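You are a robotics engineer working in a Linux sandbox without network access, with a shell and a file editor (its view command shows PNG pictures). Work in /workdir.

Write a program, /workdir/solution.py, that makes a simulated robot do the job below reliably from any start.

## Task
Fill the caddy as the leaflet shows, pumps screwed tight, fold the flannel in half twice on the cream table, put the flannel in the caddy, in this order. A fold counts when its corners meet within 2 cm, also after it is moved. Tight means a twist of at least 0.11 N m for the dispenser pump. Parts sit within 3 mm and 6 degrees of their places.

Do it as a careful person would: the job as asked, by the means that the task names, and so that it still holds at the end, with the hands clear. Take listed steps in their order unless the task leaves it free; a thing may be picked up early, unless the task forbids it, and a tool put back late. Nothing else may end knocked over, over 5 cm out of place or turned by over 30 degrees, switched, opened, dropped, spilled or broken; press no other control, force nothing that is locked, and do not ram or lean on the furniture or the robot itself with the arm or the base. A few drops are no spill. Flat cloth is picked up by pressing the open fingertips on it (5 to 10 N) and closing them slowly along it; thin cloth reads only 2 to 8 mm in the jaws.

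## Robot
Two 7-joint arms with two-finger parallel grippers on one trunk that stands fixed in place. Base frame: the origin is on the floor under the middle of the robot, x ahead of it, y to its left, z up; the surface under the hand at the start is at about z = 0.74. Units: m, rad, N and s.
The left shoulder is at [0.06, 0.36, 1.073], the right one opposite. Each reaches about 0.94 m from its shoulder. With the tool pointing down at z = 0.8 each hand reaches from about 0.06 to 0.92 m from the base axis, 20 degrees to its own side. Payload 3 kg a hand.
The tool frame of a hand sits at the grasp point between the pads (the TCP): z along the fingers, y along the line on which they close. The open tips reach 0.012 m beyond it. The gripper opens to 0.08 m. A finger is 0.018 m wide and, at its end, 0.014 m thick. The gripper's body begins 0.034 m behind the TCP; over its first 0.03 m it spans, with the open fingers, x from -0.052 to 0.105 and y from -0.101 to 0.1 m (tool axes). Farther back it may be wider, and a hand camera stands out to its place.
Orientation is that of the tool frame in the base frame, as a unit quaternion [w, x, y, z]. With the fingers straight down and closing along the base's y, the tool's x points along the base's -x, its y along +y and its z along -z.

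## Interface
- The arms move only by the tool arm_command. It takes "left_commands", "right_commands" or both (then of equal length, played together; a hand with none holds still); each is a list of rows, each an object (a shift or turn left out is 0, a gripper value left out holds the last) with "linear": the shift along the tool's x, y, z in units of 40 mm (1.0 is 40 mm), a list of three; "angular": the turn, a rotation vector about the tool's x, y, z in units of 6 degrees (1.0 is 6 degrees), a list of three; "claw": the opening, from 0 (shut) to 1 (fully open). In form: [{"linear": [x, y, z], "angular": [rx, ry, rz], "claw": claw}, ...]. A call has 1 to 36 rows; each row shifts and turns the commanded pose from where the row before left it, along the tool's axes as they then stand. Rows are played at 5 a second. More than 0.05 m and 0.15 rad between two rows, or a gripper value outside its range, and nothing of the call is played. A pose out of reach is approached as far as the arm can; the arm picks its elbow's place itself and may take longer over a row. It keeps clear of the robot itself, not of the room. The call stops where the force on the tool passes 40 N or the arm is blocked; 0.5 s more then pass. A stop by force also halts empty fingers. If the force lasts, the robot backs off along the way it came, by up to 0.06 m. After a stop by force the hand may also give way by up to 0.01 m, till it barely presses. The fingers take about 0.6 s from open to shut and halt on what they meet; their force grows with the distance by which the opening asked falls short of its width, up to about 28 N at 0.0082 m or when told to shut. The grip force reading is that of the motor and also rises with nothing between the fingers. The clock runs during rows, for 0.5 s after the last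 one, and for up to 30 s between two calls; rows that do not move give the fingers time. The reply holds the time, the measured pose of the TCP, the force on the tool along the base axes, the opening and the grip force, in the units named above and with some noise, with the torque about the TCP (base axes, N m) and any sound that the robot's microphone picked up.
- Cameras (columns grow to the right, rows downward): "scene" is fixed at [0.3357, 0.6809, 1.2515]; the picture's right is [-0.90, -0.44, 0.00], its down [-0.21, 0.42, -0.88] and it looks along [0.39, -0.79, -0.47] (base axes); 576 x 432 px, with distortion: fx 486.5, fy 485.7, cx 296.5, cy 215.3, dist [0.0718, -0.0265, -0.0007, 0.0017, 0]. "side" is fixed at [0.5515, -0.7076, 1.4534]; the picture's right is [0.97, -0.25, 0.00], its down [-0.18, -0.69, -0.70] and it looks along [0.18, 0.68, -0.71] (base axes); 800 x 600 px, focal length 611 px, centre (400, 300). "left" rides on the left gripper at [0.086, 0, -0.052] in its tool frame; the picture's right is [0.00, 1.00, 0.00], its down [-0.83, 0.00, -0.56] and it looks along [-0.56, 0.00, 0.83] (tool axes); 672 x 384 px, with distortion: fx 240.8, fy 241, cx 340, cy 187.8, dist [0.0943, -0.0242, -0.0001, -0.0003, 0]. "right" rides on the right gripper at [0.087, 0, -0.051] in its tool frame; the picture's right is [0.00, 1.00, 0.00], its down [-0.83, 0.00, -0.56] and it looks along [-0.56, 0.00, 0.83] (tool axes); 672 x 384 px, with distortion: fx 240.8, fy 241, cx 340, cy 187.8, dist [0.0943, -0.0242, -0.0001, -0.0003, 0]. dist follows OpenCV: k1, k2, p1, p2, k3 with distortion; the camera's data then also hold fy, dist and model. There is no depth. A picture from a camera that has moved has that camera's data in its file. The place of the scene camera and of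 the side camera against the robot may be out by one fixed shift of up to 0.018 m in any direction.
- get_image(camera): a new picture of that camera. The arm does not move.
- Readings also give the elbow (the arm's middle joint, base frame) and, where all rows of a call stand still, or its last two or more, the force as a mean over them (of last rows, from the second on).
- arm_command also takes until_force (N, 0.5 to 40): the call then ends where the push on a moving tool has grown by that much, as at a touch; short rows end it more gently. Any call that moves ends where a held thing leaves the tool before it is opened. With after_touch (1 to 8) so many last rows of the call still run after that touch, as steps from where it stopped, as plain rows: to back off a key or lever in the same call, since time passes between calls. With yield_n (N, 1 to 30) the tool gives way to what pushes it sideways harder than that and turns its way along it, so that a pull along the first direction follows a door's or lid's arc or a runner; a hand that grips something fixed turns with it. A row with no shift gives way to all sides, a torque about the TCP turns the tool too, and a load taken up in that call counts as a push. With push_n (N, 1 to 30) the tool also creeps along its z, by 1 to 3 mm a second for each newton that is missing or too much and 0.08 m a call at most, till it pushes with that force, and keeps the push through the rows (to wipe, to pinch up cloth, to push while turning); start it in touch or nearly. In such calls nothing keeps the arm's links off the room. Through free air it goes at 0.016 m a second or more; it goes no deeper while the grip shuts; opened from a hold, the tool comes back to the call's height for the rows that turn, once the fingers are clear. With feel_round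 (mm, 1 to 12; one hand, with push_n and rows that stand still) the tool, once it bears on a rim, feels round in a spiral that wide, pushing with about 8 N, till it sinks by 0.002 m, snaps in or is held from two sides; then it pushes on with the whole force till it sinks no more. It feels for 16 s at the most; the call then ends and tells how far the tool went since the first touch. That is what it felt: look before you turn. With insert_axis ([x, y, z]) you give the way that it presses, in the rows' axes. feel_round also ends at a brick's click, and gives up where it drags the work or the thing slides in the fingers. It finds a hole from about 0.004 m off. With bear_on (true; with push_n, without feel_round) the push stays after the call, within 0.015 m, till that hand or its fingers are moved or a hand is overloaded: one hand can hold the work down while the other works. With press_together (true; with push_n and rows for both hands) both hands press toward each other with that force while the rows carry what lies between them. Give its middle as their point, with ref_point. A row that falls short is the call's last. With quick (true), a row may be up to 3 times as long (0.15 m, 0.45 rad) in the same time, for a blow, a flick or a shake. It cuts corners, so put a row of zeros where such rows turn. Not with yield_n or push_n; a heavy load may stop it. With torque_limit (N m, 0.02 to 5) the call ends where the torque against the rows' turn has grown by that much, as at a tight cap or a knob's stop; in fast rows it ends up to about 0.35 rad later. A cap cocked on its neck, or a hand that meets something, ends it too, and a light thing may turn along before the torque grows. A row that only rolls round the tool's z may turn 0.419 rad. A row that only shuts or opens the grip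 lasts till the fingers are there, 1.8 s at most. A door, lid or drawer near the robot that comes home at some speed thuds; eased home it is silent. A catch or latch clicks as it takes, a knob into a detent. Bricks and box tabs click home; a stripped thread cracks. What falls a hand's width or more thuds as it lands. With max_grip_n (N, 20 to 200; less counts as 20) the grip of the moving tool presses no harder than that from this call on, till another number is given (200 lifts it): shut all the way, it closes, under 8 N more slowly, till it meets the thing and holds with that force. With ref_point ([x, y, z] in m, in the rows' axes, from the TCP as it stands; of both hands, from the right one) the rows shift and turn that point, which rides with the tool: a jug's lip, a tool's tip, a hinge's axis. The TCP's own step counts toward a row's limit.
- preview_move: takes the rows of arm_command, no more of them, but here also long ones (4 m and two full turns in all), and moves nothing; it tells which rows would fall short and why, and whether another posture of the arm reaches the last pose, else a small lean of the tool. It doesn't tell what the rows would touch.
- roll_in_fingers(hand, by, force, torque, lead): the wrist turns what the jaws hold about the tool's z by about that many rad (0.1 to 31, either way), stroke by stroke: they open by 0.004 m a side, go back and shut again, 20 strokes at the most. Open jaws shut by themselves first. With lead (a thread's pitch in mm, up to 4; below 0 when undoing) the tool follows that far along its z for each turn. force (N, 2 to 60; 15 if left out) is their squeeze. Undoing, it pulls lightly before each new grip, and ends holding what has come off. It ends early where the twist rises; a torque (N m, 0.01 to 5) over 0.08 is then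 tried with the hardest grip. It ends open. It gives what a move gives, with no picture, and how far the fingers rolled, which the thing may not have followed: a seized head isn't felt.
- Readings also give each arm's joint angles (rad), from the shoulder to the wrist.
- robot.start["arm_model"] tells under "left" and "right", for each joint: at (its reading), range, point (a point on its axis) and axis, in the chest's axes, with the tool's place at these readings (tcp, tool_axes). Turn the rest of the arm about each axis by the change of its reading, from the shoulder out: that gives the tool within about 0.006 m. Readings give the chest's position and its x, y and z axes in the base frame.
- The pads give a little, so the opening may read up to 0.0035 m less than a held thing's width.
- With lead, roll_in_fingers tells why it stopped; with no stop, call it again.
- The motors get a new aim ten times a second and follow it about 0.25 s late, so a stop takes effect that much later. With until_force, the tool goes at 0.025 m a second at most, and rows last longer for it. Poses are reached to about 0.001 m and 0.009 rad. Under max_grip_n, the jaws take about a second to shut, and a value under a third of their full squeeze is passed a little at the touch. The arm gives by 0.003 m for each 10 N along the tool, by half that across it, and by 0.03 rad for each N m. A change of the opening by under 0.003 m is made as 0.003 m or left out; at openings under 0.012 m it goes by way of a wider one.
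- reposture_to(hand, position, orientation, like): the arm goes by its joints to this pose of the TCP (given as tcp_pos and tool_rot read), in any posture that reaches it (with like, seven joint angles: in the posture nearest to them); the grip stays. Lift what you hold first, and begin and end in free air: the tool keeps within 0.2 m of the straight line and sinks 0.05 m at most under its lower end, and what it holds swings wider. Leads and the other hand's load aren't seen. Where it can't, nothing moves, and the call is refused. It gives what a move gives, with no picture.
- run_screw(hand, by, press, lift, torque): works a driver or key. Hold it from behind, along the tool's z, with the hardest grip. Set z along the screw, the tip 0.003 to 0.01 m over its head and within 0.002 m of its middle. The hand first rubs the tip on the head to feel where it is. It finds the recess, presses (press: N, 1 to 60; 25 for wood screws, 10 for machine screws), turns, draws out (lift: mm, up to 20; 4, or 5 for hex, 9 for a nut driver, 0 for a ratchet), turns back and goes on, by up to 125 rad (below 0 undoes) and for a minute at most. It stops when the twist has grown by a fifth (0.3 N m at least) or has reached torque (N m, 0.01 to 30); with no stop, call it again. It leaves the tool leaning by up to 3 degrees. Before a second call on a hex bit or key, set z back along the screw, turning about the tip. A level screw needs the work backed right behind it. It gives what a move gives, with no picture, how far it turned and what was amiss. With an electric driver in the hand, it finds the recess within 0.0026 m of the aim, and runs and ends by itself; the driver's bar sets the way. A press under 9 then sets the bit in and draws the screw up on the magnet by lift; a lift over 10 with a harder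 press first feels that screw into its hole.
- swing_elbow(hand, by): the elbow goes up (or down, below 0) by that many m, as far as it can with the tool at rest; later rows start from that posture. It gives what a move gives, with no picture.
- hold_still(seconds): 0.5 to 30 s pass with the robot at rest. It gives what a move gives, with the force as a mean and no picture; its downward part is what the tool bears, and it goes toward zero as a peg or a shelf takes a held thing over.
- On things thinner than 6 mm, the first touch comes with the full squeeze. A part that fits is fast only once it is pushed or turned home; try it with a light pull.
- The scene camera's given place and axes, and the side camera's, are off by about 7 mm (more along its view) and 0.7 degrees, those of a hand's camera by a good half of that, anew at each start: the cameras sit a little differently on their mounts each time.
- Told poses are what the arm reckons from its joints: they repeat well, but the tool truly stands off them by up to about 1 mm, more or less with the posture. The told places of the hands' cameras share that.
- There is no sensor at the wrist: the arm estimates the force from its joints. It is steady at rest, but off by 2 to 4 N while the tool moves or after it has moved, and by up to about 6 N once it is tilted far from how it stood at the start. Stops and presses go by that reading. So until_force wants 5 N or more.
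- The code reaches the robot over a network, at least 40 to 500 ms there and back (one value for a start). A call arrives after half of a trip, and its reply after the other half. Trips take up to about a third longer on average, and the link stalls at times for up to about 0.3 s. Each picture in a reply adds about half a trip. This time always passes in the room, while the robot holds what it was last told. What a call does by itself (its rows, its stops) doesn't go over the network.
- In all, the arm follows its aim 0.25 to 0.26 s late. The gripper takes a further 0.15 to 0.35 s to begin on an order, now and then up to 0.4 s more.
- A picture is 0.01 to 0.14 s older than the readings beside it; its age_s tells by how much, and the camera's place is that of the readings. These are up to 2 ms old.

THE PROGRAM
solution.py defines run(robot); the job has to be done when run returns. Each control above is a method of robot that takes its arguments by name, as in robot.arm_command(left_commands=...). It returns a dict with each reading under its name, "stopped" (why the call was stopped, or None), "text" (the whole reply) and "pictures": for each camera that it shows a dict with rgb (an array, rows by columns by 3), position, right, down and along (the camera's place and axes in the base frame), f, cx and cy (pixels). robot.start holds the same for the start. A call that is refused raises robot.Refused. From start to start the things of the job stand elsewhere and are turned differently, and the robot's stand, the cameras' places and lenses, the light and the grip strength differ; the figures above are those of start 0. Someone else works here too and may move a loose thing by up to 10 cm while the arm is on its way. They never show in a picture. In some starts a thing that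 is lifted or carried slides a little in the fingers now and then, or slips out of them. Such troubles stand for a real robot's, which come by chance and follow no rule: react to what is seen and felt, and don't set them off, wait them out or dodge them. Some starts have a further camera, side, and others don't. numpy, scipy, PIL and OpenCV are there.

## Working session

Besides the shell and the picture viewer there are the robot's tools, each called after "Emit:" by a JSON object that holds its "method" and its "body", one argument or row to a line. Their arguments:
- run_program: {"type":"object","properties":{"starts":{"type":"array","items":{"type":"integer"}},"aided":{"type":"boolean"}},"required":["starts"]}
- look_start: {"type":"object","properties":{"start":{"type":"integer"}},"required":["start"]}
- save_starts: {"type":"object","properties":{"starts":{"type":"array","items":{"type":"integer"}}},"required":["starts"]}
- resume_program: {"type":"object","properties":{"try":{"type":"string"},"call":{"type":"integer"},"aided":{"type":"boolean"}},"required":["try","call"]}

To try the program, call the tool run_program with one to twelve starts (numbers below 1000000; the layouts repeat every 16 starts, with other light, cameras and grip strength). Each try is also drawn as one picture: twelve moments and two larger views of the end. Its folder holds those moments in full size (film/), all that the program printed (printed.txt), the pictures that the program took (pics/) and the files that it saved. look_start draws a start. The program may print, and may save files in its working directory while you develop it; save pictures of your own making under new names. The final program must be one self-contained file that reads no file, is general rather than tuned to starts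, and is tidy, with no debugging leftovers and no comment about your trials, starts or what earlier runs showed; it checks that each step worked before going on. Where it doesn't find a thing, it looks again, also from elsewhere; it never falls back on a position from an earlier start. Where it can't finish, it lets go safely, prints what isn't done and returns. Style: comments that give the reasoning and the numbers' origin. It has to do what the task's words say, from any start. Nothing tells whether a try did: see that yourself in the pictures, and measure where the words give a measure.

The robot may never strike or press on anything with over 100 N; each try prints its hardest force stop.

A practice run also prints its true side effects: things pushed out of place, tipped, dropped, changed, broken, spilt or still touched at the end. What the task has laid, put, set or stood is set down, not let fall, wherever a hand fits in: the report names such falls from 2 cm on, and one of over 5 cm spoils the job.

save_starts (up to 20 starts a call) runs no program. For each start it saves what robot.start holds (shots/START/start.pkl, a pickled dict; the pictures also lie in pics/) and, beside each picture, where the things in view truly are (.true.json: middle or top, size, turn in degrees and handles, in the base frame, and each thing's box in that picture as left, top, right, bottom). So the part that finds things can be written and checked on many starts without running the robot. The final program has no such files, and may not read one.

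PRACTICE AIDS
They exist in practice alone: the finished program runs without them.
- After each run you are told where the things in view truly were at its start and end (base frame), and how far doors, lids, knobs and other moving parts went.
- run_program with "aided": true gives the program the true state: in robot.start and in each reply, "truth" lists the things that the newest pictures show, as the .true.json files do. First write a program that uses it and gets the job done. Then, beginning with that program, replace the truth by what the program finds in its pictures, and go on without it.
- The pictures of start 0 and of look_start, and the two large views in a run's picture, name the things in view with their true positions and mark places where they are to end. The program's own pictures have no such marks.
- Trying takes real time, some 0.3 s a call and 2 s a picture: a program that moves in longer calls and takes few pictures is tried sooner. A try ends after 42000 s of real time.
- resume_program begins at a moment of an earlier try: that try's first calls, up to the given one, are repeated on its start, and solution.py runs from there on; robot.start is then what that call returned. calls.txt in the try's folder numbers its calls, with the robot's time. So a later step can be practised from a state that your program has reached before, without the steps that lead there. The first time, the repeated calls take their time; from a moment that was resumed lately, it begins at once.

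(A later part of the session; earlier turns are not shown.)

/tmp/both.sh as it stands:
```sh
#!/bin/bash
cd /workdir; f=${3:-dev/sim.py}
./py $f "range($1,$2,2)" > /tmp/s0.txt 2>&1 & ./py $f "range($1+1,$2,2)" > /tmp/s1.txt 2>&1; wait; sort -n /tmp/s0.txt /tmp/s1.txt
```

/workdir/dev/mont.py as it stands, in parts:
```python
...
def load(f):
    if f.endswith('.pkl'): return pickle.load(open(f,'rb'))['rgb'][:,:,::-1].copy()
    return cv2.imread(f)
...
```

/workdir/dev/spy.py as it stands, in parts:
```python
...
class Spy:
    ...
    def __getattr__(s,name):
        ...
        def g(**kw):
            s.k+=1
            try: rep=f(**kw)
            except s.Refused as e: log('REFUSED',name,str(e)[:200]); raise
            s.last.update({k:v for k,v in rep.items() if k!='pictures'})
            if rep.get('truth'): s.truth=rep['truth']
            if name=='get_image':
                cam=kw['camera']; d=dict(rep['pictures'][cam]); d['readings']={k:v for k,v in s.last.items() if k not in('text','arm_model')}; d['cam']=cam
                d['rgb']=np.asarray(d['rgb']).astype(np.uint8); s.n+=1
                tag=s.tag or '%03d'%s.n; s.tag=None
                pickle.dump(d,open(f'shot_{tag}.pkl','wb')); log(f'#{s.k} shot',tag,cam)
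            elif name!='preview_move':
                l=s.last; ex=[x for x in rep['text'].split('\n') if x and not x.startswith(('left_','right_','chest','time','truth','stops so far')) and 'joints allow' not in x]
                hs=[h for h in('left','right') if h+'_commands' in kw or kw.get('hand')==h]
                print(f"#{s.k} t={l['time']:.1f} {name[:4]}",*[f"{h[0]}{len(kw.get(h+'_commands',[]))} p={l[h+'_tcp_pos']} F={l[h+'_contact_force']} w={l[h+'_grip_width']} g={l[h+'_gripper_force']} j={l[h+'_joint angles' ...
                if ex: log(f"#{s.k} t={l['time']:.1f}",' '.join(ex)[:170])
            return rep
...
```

```bash
cd /workdir && cat runs/015_start101/log.txt | cut -c1-220 | grep -v ' shot '
```

```text
over0 cloth [[0.864, 0.296, 0.744], [0.808, 0.173, 0.743], [0.818, 0.22, 0.769], [0.692, 0.39, 0.743]] open 0.31 top 0.798 #2 t=1.8
over0 #2 t=2 gaps [48, 89, 135, 196, 212, 246] ('sides', array([0.1829, 0.1994]), 'area 0.0235', 'folds', None, array([0.7686, 0.2768]))
  mount q0.97 [-0.0019 -0.0017 -0.0087 -0.001  -0.0026  0.0004]
  fit True [0.43, 0.95, 0.95] a1.00 soap e=-1.0,-0.1,0.0 y-0.7 tilt 0/0.0
  fit True [0.5, 0.85, 0.85] a0.90 hand wash e=-1.8,0.1,0.0 y0.2 tilt 0/0.0
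  fit True [0.37, 0.97] a0.98 hand lotion e=-2.8,-0.6,-0.0 y0.3 tilt 0/0.0
  fit True [0.74] a0.92 pump holder e=-4.4,-0.0,0.5 y-0.2 tilt 0/0.0
  fit True [0.46, 0.49, 0.67] a0.83 pump e=-4.1,-0.6,0.5 y2.3 tilt 0/0.0
  fit True [0.46, 0.49, 0.67] a0.83 pump e=-4.1,-0.6,0.5 y2.3 tilt 0/0.0
  fit True [0.37, 0.9, 0.9] a0.99 hand lotion e=-0.6,-0.5,0.0 y-0.4 tilt 0/0.0
  fit True [0.88, 0.88] a0.94 pump holder e=-2.8,-0.1,0.5 y-1.1 tilt 0/0.0
  fit True [0.68, 0.69, 0.73] a0.95 pump e=-2.7,-1.0,0.5 y-1.1 tilt 0/0.0
  fit True [0.68, 0.69, 0.73] a0.95 pump e=-2.7,-1.0,0.5 y-1.1 tilt 0/0.0
  fit True [0.62, 0.64] a0.78 pump holder e=-0.9,-0.2,0.5 y-1.5 tilt 0/0.0
  fit True [0.87, 0.9, 0.9] a0.86 pump e=-0.1,-0.7,0.5 y-3.5 tilt 0/0.0
  fit True [0.36, 0.43, 0.87] a0.81 pump e=0.7,-0.6,0.5 y-1.6 tilt 0/0.0
survey
  caddy e=-0.2,-0.4,0.0 y-0.7 tilt 0/0.0
  soap e=-1.0,-0.1,0.0 y-0.7 tilt 0/0.0
  hand wash e=-1.8,0.1,0.0 y0.2 tilt 0/0.0
  hand lotion e=-0.6,-0.5,0.0 y-0.4 tilt 0/0.0
  pump holder e=-0.9,-0.2,0.5 y-1.5 tilt 0/0.0
  pump e=-0.1,-0.7,0.5 y-3.5 tilt 0/0.0
  pump e=0.7,-0.6,0.5 y-1.6 tilt 0/0.0
  #23 t=44
  mount q0.91 [ 0.0047 -0.0032 -0.0017 -0.0101 -0.      0.0031]
move soap cost 61 w 0.046 op 0.070 pick [ 0.596  -0.1301  0.793 ] -111 10 put -16 10 #31 t=61
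  fit True [1.0] a1.00 soap e=-0.1,-0.6,0.0 y-1.1 tilt 0/0.0
  descend True dz -0.4 w 0.07 [-0.6 -0.6  0. ] #34 t=70
  fit True [0.81] a1.00 caddy e=-2.3,-0.7,0.0 y-1.0 tilt 0/0.0
  jaws [1.0, 0.65, 0.67, 1.0, 0.74, 0.53] soap e=0.2,0.1,0.0 y-1.4 tilt 0/0.2 -> soap e=0.2,0.1,0.0 y-1.4 tilt 0/0.2
#40 t=81.2 stopped in row 9 (right hand): the force on the tool changed by as much as was asked; the commanded pose now lies on the row's line, as far along as the tool got
  descend False dz 4.9 w 0.0461 [-1.   0.1  0.9] #40 t=81
moved soap #40 t=81
  fit True [0.79] a1.00 caddy e=-1.5,0.2,0.0 y-0.5 tilt 0/0.0
  fit True [1.0] a1.00 soap e=-1.0,-0.0,-0.0 y-0.3 tilt 0/0.0
DONE put_in soap #44 t=85
move hand wash cost 40 w 0.046 op 0.070 pick [ 0.6112 -0.1919  0.818 ] -19 0 put -17 0 #44 t=85
  fit True [0.89] a0.62 hand wash e=0.1,0.0,-0.0 y-0.5 tilt 0/0.0
  descend True dz 0.4 w 0.07 [ 0.1 -0.1  0.2] #47 t=92
  fit True [0.84] a1.00 caddy e=-1.4,0.7,0.0 y-0.5 tilt 0/0.0
  jaws [0.8, 0.55, 0.59, 0.86, 0.74, 0.58] hand wash e=0.7,-0.6,0.4 y0.3 tilt 0/0.1 -> hand wash e=0.7,-0.6,0.4 y0.3 tilt 0/0.1
#53 t=100.0 stopped in row 5 (right hand): the force on the tool changed by as much as was asked; the commanded pose now lies on the row's line, as far along as the tool got
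#54 t=102.0 stopped in row 7 (right hand): the force on the tool changed by as much as was asked; the commanded pose now lies on the row's line, as far along as the tool got
  descend False dz 5.1 w 0.0461 [-0.1 -0.3 -1.4] #54 t=102
moved hand wash #54 t=102
  fit True [0.92] a1.00 caddy e=-2.2,0.5,0.0 y-1.0 tilt 0/0.0
  fit True [0.95] a0.95 hand wash e=-0.5,-0.0,-0.0 y-0.2 tilt 0/0.0
DONE put_in hand wash #58 t=106
  fit True [0.91] a1.00 caddy e=-1.1,-2.5,0.0 y-0.8 tilt 0/0.0
  descend True dz -0.5 w 0.0245 [ 0.1 -0.2  0.2] #61 t=117
  fit True [0.92, 0.92, 0.92] a1.00 caddy e=-0.3,-0.2,0.0 y-1.0 tilt 0/0.0
DONE recover #69 t=136
slid True grip [ 0.    -0.095  0.024] 0 0 miss [-0.    -0.002] -1 to [ 0.675  -0.1276] -98 #69 t=136
move hand lotion cost 41 w 0.046 op 0.070 pick [ 0.6464 -0.3055  0.812 ] -81 0 put -33 0 #69 t=136
  fit True [0.88] a1.00 hand lotion e=0.1,-0.7,0.0 y-0.5 tilt 0/0.0
  descend True dz -0.2 w 0.0697 [0.2 0.  0.8] #72 t=145
  fit True [0.87] a1.00 caddy e=-1.5,2.0,0.0 y-1.0 tilt 0/0.0
  jaws [0.68, 0.34, 0.39, 0.88, 0.71, 0.57] hand lotion e=-0.0,-0.2,0.5 y0.1 tilt 1/0.4 -> hand lotion e=-0.0,-0.2,0.5 y0.1 tilt 1/0.4
#78 t=155.6 stopped in row 9 (right hand): the force on the tool changed by as much as was asked; the commanded pose now lies on the row's line, as far along as the tool got
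  descend False dz 5.2 w 0.0461 [ 0.  -0.6 -1.6] #78 t=156
moved hand lotion #78 t=156
  fit True [0.91] a1.00 caddy e=-1.1,2.0,0.0 y-0.7 tilt 0/0.0
  fit True [0.88] a0.81 hand lotion e=-0.1,0.2,-0.0 y-0.7 tilt 0/0.0
DONE put_in hand lotion #82 t=159
move pump cost 47 w 0.031 op 0.055 pick [ 0.6836 -0.4055  0.8305] 1 0 put -3 0 #82 t=159
  fit True [0.91] a0.89 pump e=0.4,0.2,0.5 y-3.5 tilt 0/0.0
  descend True dz 0.2 w 0.0551 [-0.2  0.   1.2] #85 t=166
  fit True [0.99] a0.62 caddy e=-1.1,1.1,0.0 y-0.6 tilt 0/0.0
  fit True [0.88] a0.69 hand lotion e=-0.3,0.0,-0.0 y-0.5 tilt 0/0.0
  jaws [0.6, 0.59, 0.35, 0.82, 0.73, 0.37] pump e=0.8,-0.3,-0.3 y-2.7 tilt 0/0.5 -> pump e=-2.0,-1.4,2.6 y-2.7 tilt 0/2.1
#91 t=179.4 stopped in row 16 (right hand): the force on the tool changed by as much as was asked; the commanded pose now lies on the row's line, as far along as the tool got
#92 t=180.5 stopped in row 3 (right hand): the force on the tool changed by as much as was asked; the commanded pose now lies on the row's line, as far along as the tool got
  descend False dz 10.4 w 0.0306 [-0.5 -0.1  0. ] #92 t=180
moved pump #92 t=180
  ! fit_pump the pump has to be gripped anew #93 t=182
  fit True [0.96, 0.96, 0.96] a0.94 pump e=-0.8,-0.9,0.9 y-2.6 tilt 9/11.3
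DONE recover #98 t=187
move pump cost 50 w 0.031 op 0.055 pick [ 0.7602 -0.0394  0.8573] -2 0 put -3 11 #98 t=187
  fit True [0.95] a0.90 pump e=-0.8,-0.6,0.9 y-1.8 tilt 9/11.3
  descend True dz 0.2 w 0.0545 [-1.3 -0.7  0.7] #101 t=198
  fit False [0.99] a0.12 caddy e=-1.1,1.1,0.0 y-0.6 tilt 0/0.0
  fit True [0.86] a0.62 hand lotion e=-0.8,0.2,-0.0 y-0.1 tilt 0/0.0
  ! move_to the caddy is not where it was #105 t=203
#107 t=207.4 stopped in row 5 (right hand): the force on the tool changed by as much as was asked; the commanded pose now lies on the row's line, as far along as the tool got
  descend False dz 4.5 w 0.0306 [-0.3  0.7  1. ] #107 t=207
  fit True [0.93, 0.93, 0.93] a1.00 caddy e=-0.4,-0.8,0.0 y-0.8 tilt 0/0.0
  fit True [0.95, 0.95, 0.95] a0.93 pump e=-2.2,0.3,0.9 y-0.4 tilt 9/11.3
DONE recover #117 t=221
move pump cost 50 w 0.031 op 0.055 pick [ 0.7587 -0.0372  0.8573] 3 0 put -3 11 #117 t=221
  fit True [0.82] a0.89 pump e=-2.0,0.9,0.9 y-0.5 tilt 9/11.3
  descend True dz -1.1 w 0.0545 [0.  0.  0.1] #120 t=231
  fit False [0.97] a0.12 caddy e=-0.4,-0.8,0.0 y-0.8 tilt 0/0.0
  fit True [0.91] a0.64 hand lotion e=-0.2,0.7,-0.0 y-0.6 tilt 0/0.0
  ! move_to the caddy is not where it was #124 t=236
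#126 t=240.2 stopped in row 5 (right hand): the force on the tool changed by as much as was asked; the commanded pose now lies on the row's line, as far along as the tool got
  descend False dz 4.0 w 0.0304 [-0.4  0.   0.4] #126 t=240
  fit True [0.93, 0.93, 0.93] a1.00 caddy e=-0.3,-0.7,-0.0 y-0.8 tilt 0/0.0
  fit True [0.95, 0.95, 0.95] a0.93 pump e=-1.5,-0.5,-0.1 y-0.4 tilt 9/11.3
DONE recover #136 t=254
move pump cost 51 w 0.031 op 0.055 pick [ 0.758  -0.0368  0.8573] 10 0 put -3 11 #136 t=254
  fit True [0.91] a0.91 pump e=-1.1,0.3,-0.1 y-0.8 tilt 9/11.3
  descend True dz -0.3 w 0.0554 [-0.4 -0.1  0.4] #139 t=264
  fit False [0.99] a0.12 caddy e=-0.3,-0.7,-0.0 y-0.8 tilt 0/0.0
  fit True [0.89] a0.61 hand lotion e=0.0,0.7,-0.0 y-0.4 tilt 0/0.0
  ! move_to the caddy is not where it was #143 t=269
#145 t=273.4 stopped in row 5 (right hand): the force on the tool changed by as much as was asked; the commanded pose now lies on the row's line, as far along as the tool got
  descend False dz 3.8 w 0.0306 [-0.3  0.5  0.6] #145 t=273
  fit True [0.92, 0.92, 0.92] a1.00 caddy e=-0.4,-0.5,-0.0 y-0.7 tilt 0/0.0
  fit True [0.97, 0.97, 0.97] a0.94 pump e=-0.9,-0.8,-0.1 y-1.5 tilt 8/11.3
DONE recover #155 t=289
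move pump cost 51 w 0.031 op 0.055 pick [ 0.7571 -0.0369  0.8573] 16 0 put -3 11 #155 t=289
  fit True [0.93] a0.95 pump e=-1.1,-0.3,-0.1 y-1.7 tilt 8/11.3
  descend True dz -0.3 w 0.0545 [-0.6  0.   0.1] #158 t=300
  fit False [1.0] a0.12 caddy e=-0.4,-0.5,-0.0 y-0.7 tilt 0/0.0
  fit True [0.89] a0.62 hand lotion e=0.1,0.3,-0.0 y-0.5 tilt 0/0.0
  ! move_to the caddy is not where it was #162 t=305
#164 t=309.6 stopped in row 5 (right hand): the force on the tool changed by as much as was asked; the commanded pose now lies on the row's line, as far along as the tool got
  descend False dz 4.3 w 0.0308 [-0.8  0.4  1.9] #164 t=310
  fit True [0.94, 0.94, 0.94] a1.00 caddy e=-0.4,-0.6,-0.0 y-0.7 tilt 0/0.0
  fit True [0.96, 0.96, 0.96] a0.94 pump e=-1.1,-0.5,-0.1 y-2.1 tilt 9/11.3
DONE recover #174 t=324
move pump cost 51 w 0.031 op 0.055 pick [ 0.7569 -0.0366  0.8573] 16 0 put -3 11 #174 t=324
  fit True [0.93] a0.96 pump e=-0.9,-0.1,-0.1 y-1.6 tilt 9/11.3
  descend True dz -0.2 w 0.0547 [-0.5  0.   0.4] #177 t=334
  fit False [1.0] a0.12 caddy e=-0.4,-0.6,-0.0 y-0.7 tilt 0/0.0
  fit True [0.91] a0.66 hand lotion e=0.1,0.8,-0.0 y-0.7 tilt 0/0.0
  ! move_to the caddy is not where it was #181 t=339
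#183 t=343.3 stopped in row 5 (right hand): the force on the tool changed by as much as was asked; the commanded pose now lies on the row's line, as far along as the tool got
  descend False dz 2.3 w 0.0304 [-1.1 -1.1  2. ] #183 t=343
  fit True [0.94, 0.94, 0.94] a1.00 caddy e=-0.3,-0.2,-0.0 y-0.6 tilt 0/0.0
  fit True [0.58, 0.69, 0.91] a0.87 pump e=-0.5,-0.6,0.3 y-0.4 tilt 10/9.2
DONE recover #193 t=357
move pump cost 48 w 0.031 op 0.055 pick [ 0.7502 -0.0465  0.8581] 3 10 put -3 3 #193 t=357
  fit True [0.88] a0.88 pump e=-0.8,-0.4,0.3 y0.1 tilt 10/9.2
  descend True dz -0.2 w 0.0554 [ 0.  -0.3  0.2] #196 t=368
  fit True [0.96] a0.50 caddy e=-1.2,1.8,-0.0 y-0.6 tilt 0/0.0
  fit True [0.9] a0.72 hand lotion e=-0.7,0.2,-0.0 y-0.4 tilt 0/0.0
  jaws [0.57, 0.57, 0.37, 0.75, 0.66, 0.45] pump e=-0.7,-0.4,0.9 y1.3 tilt 1/0.1 -> pump e=-0.7,-0.4,0.9 y1.3 tilt 1/0.1
#202 t=379.1 stopped in row 17 (right hand): the force on the tool changed by as much as was asked; the commanded pose now lies on the row's line, as far along as the tool got
  descend False dz 6.1 w 0.0306 [0.1 0.4 0.7] #202 t=379
moved pump #202 t=379
  ! fit_pump the pump has to be gripped anew #203 t=380
```

```bash
cd /workdir && cat src/30_pictures.py src/40_fitting.py; cat py dev/off.py; ls runs/015_start101 | wc -l; du -sh runs; for r in runs/*; do echo -n "$(basename $r):$(ls $r | grep -c shot_) "; done; df -h . | tail -1
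```

```text
# ---------------------------------------------------------------------------------------------
# Pictures
# ---------------------------------------------------------------------------------------------
# Colours are judged against the cream table in the same picture, which takes out exposure and
# colour cast: (log red/green, log blue/green) gives a hue (from, to) and a least strength.
HUES = {'wood': (-85, -25, 0.18), 'pink': (-12, 70, 0.11), 'purple': (36, 88, 0.16),
        'blue': (94, 150, 0.15), 'green': (165, 245, 0.09)}
# Where things may be: the table top inside its wooden rim (x from, x to, y from, y to).
TOP = (0.578, 1.25, -0.648, 0.608)


def blobs(mask, least):
    """The connected parts of a mask with at least so many pixels, largest first."""
    _, labels, stats, _ = cv2.connectedComponentsWithStats(mask.astype(np.uint8), connectivity=4)
    order = 1 + np.argsort(-stats[1:, cv2.CC_STAT_AREA])
    return [labels == k for k in order if stats[k, cv2.CC_STAT_AREA] >= least]


def grown(mask, pixels):
    size = 2 * abs(pixels) + 1
    disc = cv2.getStructuringElement(cv2.MORPH_ELLIPSE, (size, size))
    return (cv2.dilate if pixels > 0 else cv2.erode)(mask.astype(np.uint8), disc) > 0


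def pick(image, uv):
    return image[np.round(uv[:, 1]).astype(int), np.round(uv[:, 0]).astype(int)]


def sample(image, uv):
    uv = np.clip(uv, -10.0, 2000.0).astype(np.float32)
    flat = uv.reshape(-1, 1, 2) if uv.ndim == 2 else uv
    values = cv2.remap(image, flat[..., 0], flat[..., 1], cv2.INTER_LINEAR)
    return values.reshape(uv.shape[:-1] + image.shape[2:])


class Shot:
    """A hand camera's picture. `mount` is that camera's offset from its told place (see nudged)."""

    def __init__(self, picture, hand, opening, mount, cream=None):
        self.rgb = np.asarray(picture['rgb'])[..., :3].astype(np.float32)
        self.size = self.rgb.shape[:2]
        axes = np.array([picture['right'], picture['down'], picture['along']], float).T
        self.told = Pose(picture['position'], Rotation.from_matrix(axes).as_matrix())
        self.focal = np.array([picture['f'], picture.get('fy', picture['f'])], float)
        self.centre = np.array([picture['cx'], picture['cy']], float)
        self.dist = np.array(picture.get('dist', np.zeros(5)), float)
        self.hand, self.opening = hand, opening
        self.remount(mount)
        self.fingers = self.finger_mask()
        self.judge_colours(cream)

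    def remount(self, mount):
        self.camera = self.told.nudged(np.asarray(mount, float))

    def project(self, points, camera=None):
        c = (camera or self.camera).local(points)
        # Points far outside the view are kept outside: the lens's polynomial would fold them back.
        depth = np.maximum(c[..., 2], 0.4 * np.hypot(c[..., 0], c[..., 1]) + 1e-6)
        x, y = c[..., 0] / depth, c[..., 1] / depth
        k1, k2, p1, p2, k3 = self.dist
        r2 = np.minimum(x * x + y * y, 3.0)
        g = 1 + r2 * (k1 + r2 * (k2 + r2 * k3))
        return np.stack([x * g + 2 * p1 * x * y + p2 * (r2 + 2 * x * x),
                         y * g + p1 * (r2 + 2 * y * y) + 2 * p2 * x * y], -1) * self.focal + self.centre

    def on_level(self, uv, z):
        """Where the sight lines through these pixels meet the height z."""
        matrix = np.array([[self.focal[0], 0, self.centre[0]], [0, self.focal[1], self.centre[1]], [0, 0, 1]])
        flat = cv2.undistortPoints(np.asarray(uv, float).reshape(-1, 1, 2), matrix, self.dist)[:, 0]
        rays = np.c_[flat, np.ones(len(flat))] @ self.camera.R.T
        along = (z - self.camera.p[2]) / np.minimum(rays[:, 2], -1e-3)
        return (self.camera.p + rays * along[:, None]).reshape(np.shape(uv)[:-1] + (3,))

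    def inside(self, uv, margin=2):
        return ((uv >= margin) & (uv < np.array(self.size[::-1]) - 1 - margin)).all(-1)

    def outline(self, points):
        """The mask of the convex body with these corners."""
        points = np.asarray(points, float)
        if len(points) <= 8:
            # Midpoints too, since the lens bends long edges.
            points = ((points[:, None] + points[None]) / 2).reshape(-1, 3)
        mask = np.zeros(self.size, np.uint8)
        hull = cv2.convexHull(np.round(self.project(points) * 16).astype(np.int32))
        cv2.fillConvexPoly(mask, hull, 1, shift=4)
        return mask > 0

    def finger_mask(self):
        """Pads and the links behind them, which splay outward."""
        mask = np.zeros(self.size, bool)
        for side in (-1, 1):
            y = self.opening / 2
            pad = box_corners([-0.009, y + 0.001, -0.012], [0.009, y + 0.015, 0.012])
            link = np.vstack([box_corners([-0.009, y + 0.005, -0.012], [0.009, y + 0.016, 0.008]),
                              box_corners([-0.012, y + 0.006, -0.045], [0.014, y + 0.03, -0.03])])
            for part in (pad, link):
                mask |= self.outline(self.hand.points(part * [1, side, 1]))
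        return grown(mask, 3)

    def judge_colours(self, earlier):
        xs, ys = np.meshgrid(np.arange(0.59, 1.0, 0.006), np.arange(TOP[2], TOP[3], 0.006))
        uv = self.project(np.stack([xs, ys, 0 * xs + TABLE], -1).reshape(-1, 3))
        uv = uv[self.inside(uv)].astype(int)
        uv = uv[~self.fingers[uv[:, 1], uv[:, 0]]]
        seen = self.rgb[uv[:, 1], uv[:, 0]] if len(uv) > 50 else self.rgb.reshape(-1, 3)
        if earlier is not None:
            # A camera keeps its colour cast, so an earlier picture tells which tints can be table.
            like = np.ptp(np.log((seen + 4) / (earlier + 4)), axis=1) < 0.11
            seen = seen[like] if like.sum() > 30 else seen
        # In this mix the table is lighter than bottles, wood and even the sheen of the flannel.
        mix = seen @ [-0.5, 1.0, 0.0]
        low, high = np.percentile(mix, [75, 97])
        self.cream = cream = np.median(seen[(mix >= low) & (mix <= high)], axis=0)
        self.tone = self.rgb / cream
        logs = np.log((cv2.GaussianBlur(self.rgb, (0, 0), 0.8) + 4) / (cream + 4))
        red, blue = logs[..., 0] - logs[..., 1], logs[..., 2] - logs[..., 1]
        self.light, self.strength = logs[..., 1], np.hypot(red, blue)
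        self.hue = np.degrees(np.arctan2(blue, red))

    @functools.lru_cache(maxsize=64)
    def mask(self, colour):
        if colour == 'black':
            found = (self.light < -1.25) & (self.strength < 0.28)
        elif colour == 'cream':
            found = (self.light > -0.3) & (self.strength < 0.08)
        else:
            start, end, least = HUES[colour]
            found = ((self.hue - start) % 360 < end - start) & (self.strength > least)
        return found & ~self.fingers

    def table_mask(self, margin=0.0):
        """The pixels that look at the table top, or at most `margin` past its edge."""
        rows, columns = np.mgrid[0:self.size[0]:4, 0:self.size[1]:4]
        ground = self.on_level(np.stack([columns + 1.5, rows + 1.5], -1), TABLE)
        within = ((ground[..., :2] + margin > TOP[::2]) & (ground[..., :2] - margin < TOP[1::2])).all(-1)
        return cv2.resize(within.astype(np.uint8), self.size[::-1], interpolation=cv2.INTER_NEAREST) > 0

    def from_above(self, image, low, high, z, cell):
        """The picture redrawn as a map of the level z: rows run along x, columns along y."""
        xs, ys = np.meshgrid(np.arange(low[0], high[0], cell), np.arange(low[1], high[1], cell), indexing='ij')
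        return sample(image.astype(np.float32), self.project(np.stack([xs, ys, 0 * xs + z], -1)))


# ---------------------------------------------------------------------------------------------
# Fitting the things' shapes to pictures
# ---------------------------------------------------------------------------------------------
ON_TABLE = (0, 1, 5)      # the ways a thing can move on the table: along x and y, about z
IN_JAWS = (0, 1, 2, 4)    # between the pads: a shift, and a turn about the line of closing
ANY_WAY = tuple(range(6))


def in_sight(shot, points, others):
    """Which of these points show in the picture, past the fingers and the other things."""
    uv = shot.project(points)
    seen = shot.inside(uv, 4)
    seen[seen] = ~pick(shot.fingers, uv[seen])
    for other in others:
        seen &= ~other.hides(points, shot.camera.p)
    return seen


def edge_points(shot, body, pose, others):
    """Points along the body's visible edges, about 5 px apart: place, normal in the picture, mix."""
    eye = pose.local(shot.camera.p)
    places, runs, outs, mixes, owners = [], [], [], [], []
    for owner, edges in enumerate([prism.contour(eye) for prism in body.prisms] + [body.rims()]):
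        for a, b, out, mix in edges:
            count = int(np.clip(dist(*shot.project(pose.points([a, b]))) / 5, 1, 25))
            places += [a + (b - a) * (k + 1) / (count + 1) for k in range(count)]
            for column, value in zip((runs, outs, mixes, owners), (unit(b - a), out, mix, owner)):
                column += [value] * count
    places, runs, outs, mixes, owners = map(np.array, (places, runs, outs, mixes, owners))
    uv = shot.project(pose.points(places))
    along, outward = (shot.project(pose.points(places + way * 1e-4)) - uv for way in (runs, outs))
    normals = along[:, ::-1] * [1, -1] / (np.linalg.norm(along, axis=1, keepdims=True) + 1e-12)
    normals *= np.sign((outward * normals).sum(1))[:, None]
    keep = in_sight(shot, pose.points(places), others)
    # The body's own prisms hide an edge too. In front of one of its own colour it has no contrast,
    # so there the whole sight line is tested, from 0.2 m behind the point on.
    behind = places + (places - eye) * 0.2 / np.linalg.norm(places - eye, axis=1, keepdims=True)
    for owner, prism in enumerate(body.prisms if len(body.prisms) > 1 else ()):
        same = True if prism.dark_in is None else (mixes == prism.dark_in).all(1, keepdims=True)
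        keep &= np.isin(owners, (owner, len(body.prisms))) | ~prism.hides(np.where(same, behind, places), eye, 0.0005)
    return places[keep], normals[keep], mixes[keep]


def edge_offsets(shot, uv, normals, mixes, reach):
    """How far along its normal each point's mix rises most steeply (px), and whether it does."""
    steps = np.arange(-reach - 1.5, reach + 1.6, 0.5)
    line = uv[:, None] + normals[:, None] * steps[None, :, None]
    beside = normals[:, None, ::-1] * [1, -1]
    values = sum(sample(shot.tone, line + beside * k) for k in (-2, -1, 0, 1, 2)) / 5
    slopes, steps = (values[:, 4:] - values[:, :-4]) / 2, steps[2:-2]
    slope = np.where(mixes.any(1)[:, None], (slopes * mixes[:, None]).sum(-1), np.abs(slopes).mean(-1))
    # Of two like edges the nearer is the likelier.
    best = 1 + np.argmax((slope * np.exp(-0.5 * (steps / reach) ** 2))[:, 1:-1], axis=1)
    before, peak, after = (slope[np.arange(len(uv)), best + k] for k in (-1, 0, 1))
    bend = np.minimum(before - 2 * peak + after, -1e-6)
    return steps[best] + 0.5 * np.clip((before - after) / (2 * bend), -1, 1), peak > 0.015


def align(body, pose, shots, others=(), frame=None, ways=ON_TABLE, mount=None, reaches=(9, 5, 3, 2.5)):
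    """Move the body, in the given ways of `frame`, till its edges lie on those in the pictures.

    With `mount` (an array, changed in place) the camera's offset is found along with it.
    Returns the pose and the share of its visible edge points that lie within 1.3 px of an edge.
    """
    share = 0.0
    for reach in reaches:
        pivot = frame or Pose(pose.points(body.middle), np.eye(3))
        marks, expected = [], 0
        for shot in shots:
            local, normals, mixes = edge_points(shot, body, pose, others)
            if len(local):
                uv = shot.project(pose.points(local))
                offsets, sure = edge_offsets(shot, uv, normals, mixes, reach)
                marks.append((shot, local[sure], normals[sure], (uv + normals * offsets[:, None])[sure]))
                expected += len(local)
        if sum(len(mark[1]) for mark in marks) < 10:
            return pose, 0.0

        def moved(x):
            step = np.zeros(6)
            step[list(ways)] = x[:len(ways)]
            return pivot.nudged(step) @ pivot.inverse() @ pose

        def misses(x):
            placed = moved(x)
            found = [((shot.project(placed.points(local), None if mount is None else shot.told.nudged(x[-6:]))
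                       - target) * normals).sum(1) for shot, local, normals, target in marks]
            # Weak springs keep what the pictures leave open where it is: 1 px for 20 mm or 0.2 rad,
            # and for the mount's stated error of about 5 mm and 0.01 rad.
            springs = [x[:len(ways)] / np.where(np.array(ways) < 3, 0.02, 0.2)]
            if mount is not None:
                springs.append(x[-6:] / np.repeat([0.005, 0.01], 3))
            return np.concatenate(found + springs)

        start = np.zeros(len(ways)) if mount is None else np.r_[np.zeros(len(ways)), mount]
        result = least_squares(misses, start, loss='cauchy', f_scale=reach / 4, x_scale=1e-3, max_nfev=30)
        pose = moved(result.x)
        if mount is not None:
            mount[:] = result.x[-6:]
            for shot in shots:
                shot.remount(mount)
        share = float((np.abs(result.fun[:-len(start)]) < 1.3).sum() / expected)
    return pose, share


def spot_caddy(shot, others):
    """The caddy is the one wooden rectangle of its size; its pockets tell the ends apart."""
    cell, low, high = 0.004, (TOP[0] - 0.05, TOP[2] - 0.05), (1.12, 0.35)
    wood = shot.from_above(shot.mask('wood') * 1.0 - shot.mask('cream'), low, high, TABLE + RIM, cell)
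    grid = np.stack(np.meshgrid(*[np.arange(-48, 49) * cell] * 2, indexing='ij'), -1)
    best = (-np.inf,)
    for yaw in range(-180, 0, 3):
        beyond = (np.abs(grid @ yawed(yaw)[:2, :2]) - CADDY.size[:2] / 2).max(-1)
        score = cv2.filter2D(wood, -1, (beyond < 0) - 1.5 * ((beyond > 0) & (beyond < 0.02)),
                             borderType=cv2.BORDER_CONSTANT)
        best = max(best, (float(score.max()), yaw, *np.unravel_index(score.argmax(), score.shape)))
    x, y = np.add(low, np.multiply(best[2:], cell))
    return max((align(CADDY, Pose.standing(x, y, best[1] + turn), [shot], others) for turn in (0, 180)),
               key=lambda fit: fit[1])


def resting(body, attitude, xy, level):
    """The body in that attitude, its middle over xy and its lowest corner on the level."""
    lowest = (body.corners @ attitude.T)[:, 2].min()
    return Pose(at(xy - (attitude @ body.middle)[:2], level - lowest), attitude)


def hull_of(points):
    return cv2.convexHull(np.asarray(points, np.float32))


def overlap(one, other):
    """The area that two convex outlines share, as a share of what they cover together."""
    common = cv2.intersectConvexConvex(one, other)[0]
    return common / max(cv2.contourArea(one) + cv2.contourArea(other) - common, 1.0)


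def centre_of(outline):
    moments = cv2.moments(outline)
    return np.array([moments['m10'], moments['m01']]) / max(moments['m00'], 1e-6)


def guesses(shot, body, blob, attitudes, level):
    """For each attitude, the pose whose outline covers a blob of the body's colour best."""
    seen = hull_of(np.argwhere(blob)[:, ::-1])
    found = []
    for attitude in attitudes:
        height = resting(body, attitude, np.zeros(2), level).points(body.middle)[2]
        aim = shot.on_level(centre_of(seen), height)[:2]
        options = []
        for yaw in np.arange(0.0, body.symmetry if attitude[2, 2] > 0.9 else 360.0, 10.0):
            pose = resting(body, yawed(yaw) @ attitude, aim, level)
            drawn = centre_of(hull_of(shot.project(pose.points(body.coloured))))
            pose = pose.shifted(at(aim - shot.on_level(drawn, height)[:2], 0.0))
            options.append((overlap(seen, hull_of(shot.project(pose.points(body.coloured)))), pose))
        found.append(max(options, key=lambda option: option[0]))
    return [pose for cover, pose in found if cover > 0.35]


def agreement(body, pose, shots, others):
    """How much of the body shows its colour, less what shows bare table: -1 to 1, 0 if out of sight."""
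    core, right, total = pose.points(body.core), 0, 0
    for shot in shots:
        uv = shot.project(core[in_sight(shot, core, others)])
        right += int(pick(shot.mask(body.colour), uv).sum()) - int(pick(shot.mask('cream'), uv).sum())
        total += len(uv)
    return right / max(total, len(core) / 2)


#!/bin/bash
cd /workdir; PYTHONPATH=$PYTHONPATH:/workdir/dev exec python3 "$@"
import sys,glob,pickle,os,time; sys.path.insert(0,'/workdir/dev')
for f in sorted(glob.glob('/workdir/src/[0-9]*.py')): exec(compile(open(f).read(),f,'exec'))
from mont import mont
np.set_printoptions(precision=2,suppress=True,linewidth=200)
def load(f,mount=np.zeros(6)):
    d=pickle.load(open(f,'rb')); r=d['readings']; h=d['cam']; q=r[h+'_tool_rot']
    s=Shot(d,Pose(r[h+'_tcp_pos'],Rotation.from_quat(list(q[1:])+[q[0]]).as_matrix()),r[h+'_grip_width'],mount); s.raw=d; return s
def runs(n): return sorted(glob.glob(f'/workdir/runs/{n}_start*'),key=lambda d:int(d.split('start')[1]))
def bgr(s): return s.rgb[:,:,::-1].astype(np.uint8).copy()
COL={'wood':(0,128,255),'pink':(180,105,255),'purple':(160,0,128),'blue':(255,0,0),'green':(0,200,0),'black':(0,0,0),'cream':(255,255,255)}
def seg(s):
    im=np.full(s.size+(3,),128,np.uint8)
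    for k,c in COL.items(): im[s.mask(k)]=c
    im[s.fingers]=bgr(s)[s.fingers]; return im
def save(ims,cols,w,labels=None): cv2.imwrite('/workdir/v/a.png',mont(ims,cols,w,labels))
MOUNTS=pickle.load(open('/workdir/dev/mounts.pkl','rb')) if os.path.exists('/workdir/dev/mounts.pkl') else {}
def cload(f):
    k=int(f.split('_start')[1].split('/')[0]); s=load(f)
    if k in MOUNTS: s.remount(MOUNTS[k][s.raw['cam']])
    return s
def draw(s,fits,scale=3,crop=None,pad=25,others=()):
    im=cv2.resize(bgr(s),None,fx=scale,fy=scale,interpolation=cv2.INTER_CUBIC); U=[]
    for body,pose in fits:
        loc,n,ch=edge_points(s,body,pose,others); uv=s.project(pose.points(loc)); U.append(s.project(pose.points(body.corners)))
        for u in uv: cv2.circle(im,tuple(np.round(((u+0.5)*scale-0.5)*4).astype(int)),4,(0,0,255),-1,cv2.LINE_AA,2)
    if crop:
        U=np.vstack(U); c=(U.min(0)+U.max(0))/2; r=np.ptp(U,axis=0).max()/2+pad; r=min(r,190); c=np.clip(c,r,np.array(s.size[::-1])-r)
        im=im[int((c[1]-r)*scale):int((c[1]+r)*scale),int((c[0]-r)*scale):int((c[0]+r)*scale)]
    return im
18
8.3G	runs
002_start0:8 003_start1:11 004_start0:4 004_start1:4 004_start2:4 004_start3:4 005_start0:10 005_start1:10 005_start10:10 005_start4:10 005_start5:10 005_start6:10 005_start7:10 005_start8:10 006_start0:9 006_start1:9 006_start10:0 006_start11:11 006_start13:11 006_start14:11 006_start4:11 006_start9:9 007_start0:28 007_start1:28 007_start11:28 007_start13:28 007_start14:28 007_start15:28 007_start3:28 007_start4:28 007_start5:28 007_start6:28 007_start8:28 007_start9:28 008_start0:26 008_start16:0 008_start20:0 008_start21:0 008_start24:0 008_start32:0 008_start36:0 008_start37:0 008_start4:26 008_start40:0 008_start5:11 008_start8:26 009_start0:16 009_start16:9 009_start20:16 009_start21:16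 009_start32:27 009_start36:16 009_start37:21 009_start4:16 009_start48:16 009_start5:16 009_start52:16 009_start53:36 010_start0:44 010_start16:23 010_start20:44 010_start21:44 010_start32:44 010_start36:42 010_start37:44 010_start4:44 010_start48:44 010_start5:44 010_start52:44 010_start53:42 011_start0:45 011_start16:40 011_start20:45 011_start21:45 011_start32:40 011_start36:45 011_start37:45 011_start4:45 011_start48:45 011_start5:45 011_start52:45 011_start53:45 012_start12:13 012_start3:13 013_start12:8 013_start3:7 014_start12:10 015_start100:11 015_start101:11 /dev/vda        252G   11G   71G  13% /
```

```bash
cd /workdir && ls -la runs/015_start100 runs/015_start101 | cut -c23-; ls -la runs/011_start0 | cut -c23- | head -12; du -sh runs/* | sort -h | tail -5; ls /tmp/both.sh; nproc; free -g
```

```text
ent    4096 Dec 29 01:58 .
ent    4096 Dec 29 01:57 ..
ent    3788 Jan  1  1970 calls.txt
ent 1548482 Jan  1  1970 film.png
ent    7877 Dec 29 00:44 log.txt
ent     293 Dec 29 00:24 mounts.pkl
ent     592 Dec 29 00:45 printed.txt
ent   16844 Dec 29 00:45 rows.txt
ent 4513988 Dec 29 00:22 shot_001.pkl
ent 4514088 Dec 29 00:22 shot_006.pkl
ent 4514088 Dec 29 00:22 shot_007.pkl
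ent 4514088 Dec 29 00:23 shot_008.pkl
ent 4514088 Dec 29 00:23 shot_009.pkl
ent 4514088 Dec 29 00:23 shot_010.pkl
ent 4514088 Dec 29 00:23 shot_011.pkl
ent 4514208 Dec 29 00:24 shot_012.pkl
ent 4514208 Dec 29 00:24 shot_013.pkl
ent 4514208 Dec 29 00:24 shot_014.pkl
ent 4514088 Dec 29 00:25 shot_017.pkl
ent  104675 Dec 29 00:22 solution.py



ent    4096 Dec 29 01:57 .
ent    4096 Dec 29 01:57 ..
ent    4653 Jan  1  1970 calls.txt
ent 1449969 Jan  1  1970 film.png
ent   11704 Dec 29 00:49 log.txt
ent     293 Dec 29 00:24 mounts.pkl
ent     500 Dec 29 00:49 printed.txt
ent   21717 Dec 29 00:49 rows.txt
ent 4513988 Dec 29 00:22 shot_001.pkl
ent 4514088 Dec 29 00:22 shot_006.pkl
ent 4514088 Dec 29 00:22 shot_007.pkl
ent 4514088 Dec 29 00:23 shot_008.pkl
ent 4514088 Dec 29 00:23 shot_009.pkl
ent 4514088 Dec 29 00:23 shot_010.pkl
ent 4514088 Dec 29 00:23 shot_011.pkl
ent 4514087 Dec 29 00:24 shot_012.pkl
ent 4514087 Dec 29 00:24 shot_013.pkl
ent 4514087 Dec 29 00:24 shot_014.pkl
ent 4514088 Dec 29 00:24 shot_015.pkl
ent  104675 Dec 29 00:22 solution.py

ent    4096 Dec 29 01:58 .
ent    4096 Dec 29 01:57 ..
ent    2279 Jan  1  1970 calls.txt
ent 1409655 Jan  1  1970 film.png
ent    6374 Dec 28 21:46 log.txt
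ent     293 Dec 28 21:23 mounts.pkl
ent      28 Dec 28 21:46 printed.txt
ent   11525 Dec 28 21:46 rows.txt
ent 4514110 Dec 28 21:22 shot_002.pkl
ent 4514110 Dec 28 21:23 shot_003.pkl
ent 4514110 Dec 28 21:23 shot_004.pkl
196M	runs/011_start4
196M	runs/011_start48
196M	runs/011_start5
196M	runs/011_start52
196M	runs/011_start53
/tmp/both.sh
2
               total        used        free      shared  buff/cache   available
Mem:               3           0           2           0           1           3
Swap:              0           0           0
```

```bash
cd /workdir && cat > dev/shrink.py <<'E'
import glob,pickle,os,sys
for f in glob.glob('/workdir/runs/*/shot_*.pkl'):
    if os.path.getsize(f)>2e6:
        try: d=pickle.load(open(f,'rb'))
        except Exception as e: print(f,e); continue
        d['readings'].pop('pictures',None); pickle.dump(d,open(f,'wb'))
E
python3 dev/shrink.py; du -sh runs; sed -i "s/if k not in('text','arm_model')/if k not in('text','arm_model','pictures')/" dev/spy.py; sed -n 82,95p runs/015_start101/calls.txt; grep -E '^#(8[4-9]|9[0-3]) ' runs/015_start101/rows.txt | cut -c1-200; grep -h -i -E 'screw|roll' runs/007_start0/log.txt runs/007_start1/log.txt runs/007_start0/rows.txt | cut -c1-330; grep -l feel_round dev/*.py
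```

```text
1.6G	runs
82 159.5 s get_image
83 162.5 s arm_command
84 162.6 s get_image
85 165.8 s arm_command
86 167.5 s arm_command
87 169.6 s arm_command
88 173.6 s arm_command
89 173.7 s get_image
90 175.6 s arm_command
91 179.4 s arm_command
92 180.5 s arm_command
93 181.6 s arm_command
94 182.6 s arm_command
95 184.4 s arm_command
#85 t=165.8 arm_ r12 p=[0.6832, -0.4043, 0.8307] F=[-0.2, 0.0, 1.2] w=0.0551 g=0.0 j=[-0.099, 0.569, 0.028, 1.929, -0.024, 0.644, 0.035] 
#86 t=167.5 arm_ r1 p=[0.6833, -0.4043, 0.8307] F=[-0.1, 0.1, 1.2] w=0.0306 g=41.0 j=[-0.099, 0.569, 0.028, 1.929, -0.024, 0.644, 0.035] 
#87 t=169.6 arm_ r7 p=[0.6834, -0.4042, 0.9322] F=[0.4, -0.1, 0.2] w=0.0306 g=40.6 j=[-0.098, 0.389, 0.03, 1.909, -0.019, 0.846, 0.033] 
#88 t=173.6 arm_ r17 p=[0.7567, -0.0423, 0.934] F=[-0.3, 0.4, 0.2] w=0.0306 g=40.7 j=[0.314, 0.859, 0.182, 1.134, -0.154, 1.157, 0.124] 
#90 t=175.6 arm_ r3 p=[0.7591, -0.041, 0.9259] F=[-0.9, -0.8, 0.9] w=0.0306 g=41.1 j=[0.323, 0.918, 0.182, 1.038, -0.15, 1.23, 0.115] 
#91 t=179.4 arm_ r17 p=[0.7606, -0.0398, 0.8595] F=[-1.0, -0.8, 1.0] w=0.0306 g=40.9 j=[0.326, 1.0, 0.169, 1.066, -0.159, 1.114, 0.122] stopped in row 16 (right hand): the force on the tool changed by
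#92 t=180.5 arm_ r4 p=[0.7597, -0.04, 0.8589] F=[-0.5, -0.1, 0.0] w=0.0306 g=40.7 j=[0.326, 0.998, 0.169, 1.072, -0.157, 1.108, 0.122] stopped in row 3 (right hand): the force on the tool changed by a
#93 t=181.6 arm_ r1 p=[0.7598, -0.0401, 0.8591] F=[-0.4, -0.1, 0.2] w=0.0407 g=0.1 j=[0.326, 0.998, 0.169, 1.072, -0.157, 1.11, 0.122] 
{'bring': 'A1', 'side': 1, 'edge': 0, 'arc': 0, 'lean': 0, 'op2': 0.04, 'd2': 0.06, 'roll2': 0, 'dz2': 0.001, 'carry': 'straddle'}
{'bring': 'A2', 'side': 1, 'edge': 1, 'arc': 0, 'lean': 0, 'op2': 0.05, 'd2': 0.04, 'roll2': 0, 'dz2': 0.001, 'carry': 'along'}grep: runs/007_start0/rows.txt: No such file or directory
```

```bash
cd /workdir && grep -l -i -E 'fingers rolled|twist at' runs/*/log.txt runs/*/rows.txt | head -20; grep -h -i -E 'screw|roll|pump end' runs/012_start*/log.txt runs/013_start*/log.txt runs/014_start*/log.txt runs/006_start[0-4]/log.txt runs/003*/log.txt | cut -c1-260 | head -40; ls dev; grep -n resume -r dev/*.py | head
```

```text
runs/006_start9/log.txt
runs/013_start12/log.txt
runs/013_start3/log.txt
runs/014_start12/log.txt
runs/013_start12/rows.txt
runs/013_start3/rows.txt
runs/014_start12/rows.txt
#93 t=187.7 fingers rolled: 3.002 strokes: 3
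screw 3.002 None [ 0.7909 -0.1293  0.8555]
pump end pump e=-10.7,-9.0,0.1 y170.2 tilt 0/0.0 hand lotion e=0.3,-0.3,0.0 y1.8 tilt 0/0.0
#107 t=278.3 fingers rolled: 17.802 strokes: 7
screw 17.802 None [ 0.6717 -0.1976  0.8574]
pump end pump e=-7.1,-0.0,-2.0 y-71.7 tilt 0/0.0 hand wash e=0.8,-3.4,0.0 y1.8 tilt 0/0.0
#83 t=171.4 fingers rolled: 3.002 strokes: 3
screw 3.002 None [ 0.7478 -0.0516  0.8559]
pump end pump e=-14.4,-5.4,0.1 y-172.9 tilt 0/0.0 hand lotion e=-1.4,1.2,-0.0 y1.3 tilt 0/0.0
#97 t=258.5 fingers rolled: 18.85 strokes: 7
screw 18.85 None [ 0.6306 -0.1216  0.848 ]
pump end pump e=2.7,-0.0,0.5 y16.1 tilt 0/0.0 hand wash e=0.9,0.6,-0.0 y2.2 tilt 0/0.0
#2 t=228.7 fingers rolled: 2.601 strokes: 3
#4 t=247.1 fingers rolled: 2.601 strokes: 3
#6 t=264.8 fingers rolled: 2.601 strokes: 2
#8 t=281.7 fingers rolled: 2.601 strokes: 2
#10 t=307.4 fingers rolled: 2.601 strokes: 3
#12 t=324.5 fingers rolled: 2.601 strokes: 2
#14 t=350.2 fingers rolled: 2.601 strokes: 3
#16 t=367.9 fingers rolled: 2.601 strokes: 2
#18 t=393.9 fingers rolled: 2.129 strokes: 3 stopped: the twist at the wrist rose to the torque asked for
fingers rolled: 2.129
cal.py
cam.py
e1.py
e10.py
e2.py
e3.py
e4.py
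e5.py
e6.py
e7.py
e8.py
e9.py
fake.py
lib0.py
mont.py
mounts.pkl
off.py
pumpfit.py
r1.py
r2.py
r3.py
shrink.py
sim.py
simcloth.py
simfall.py
spy.py
tab.py
top.py
tops.pygrep: runs/003*/log.txt: No such file or directory
```

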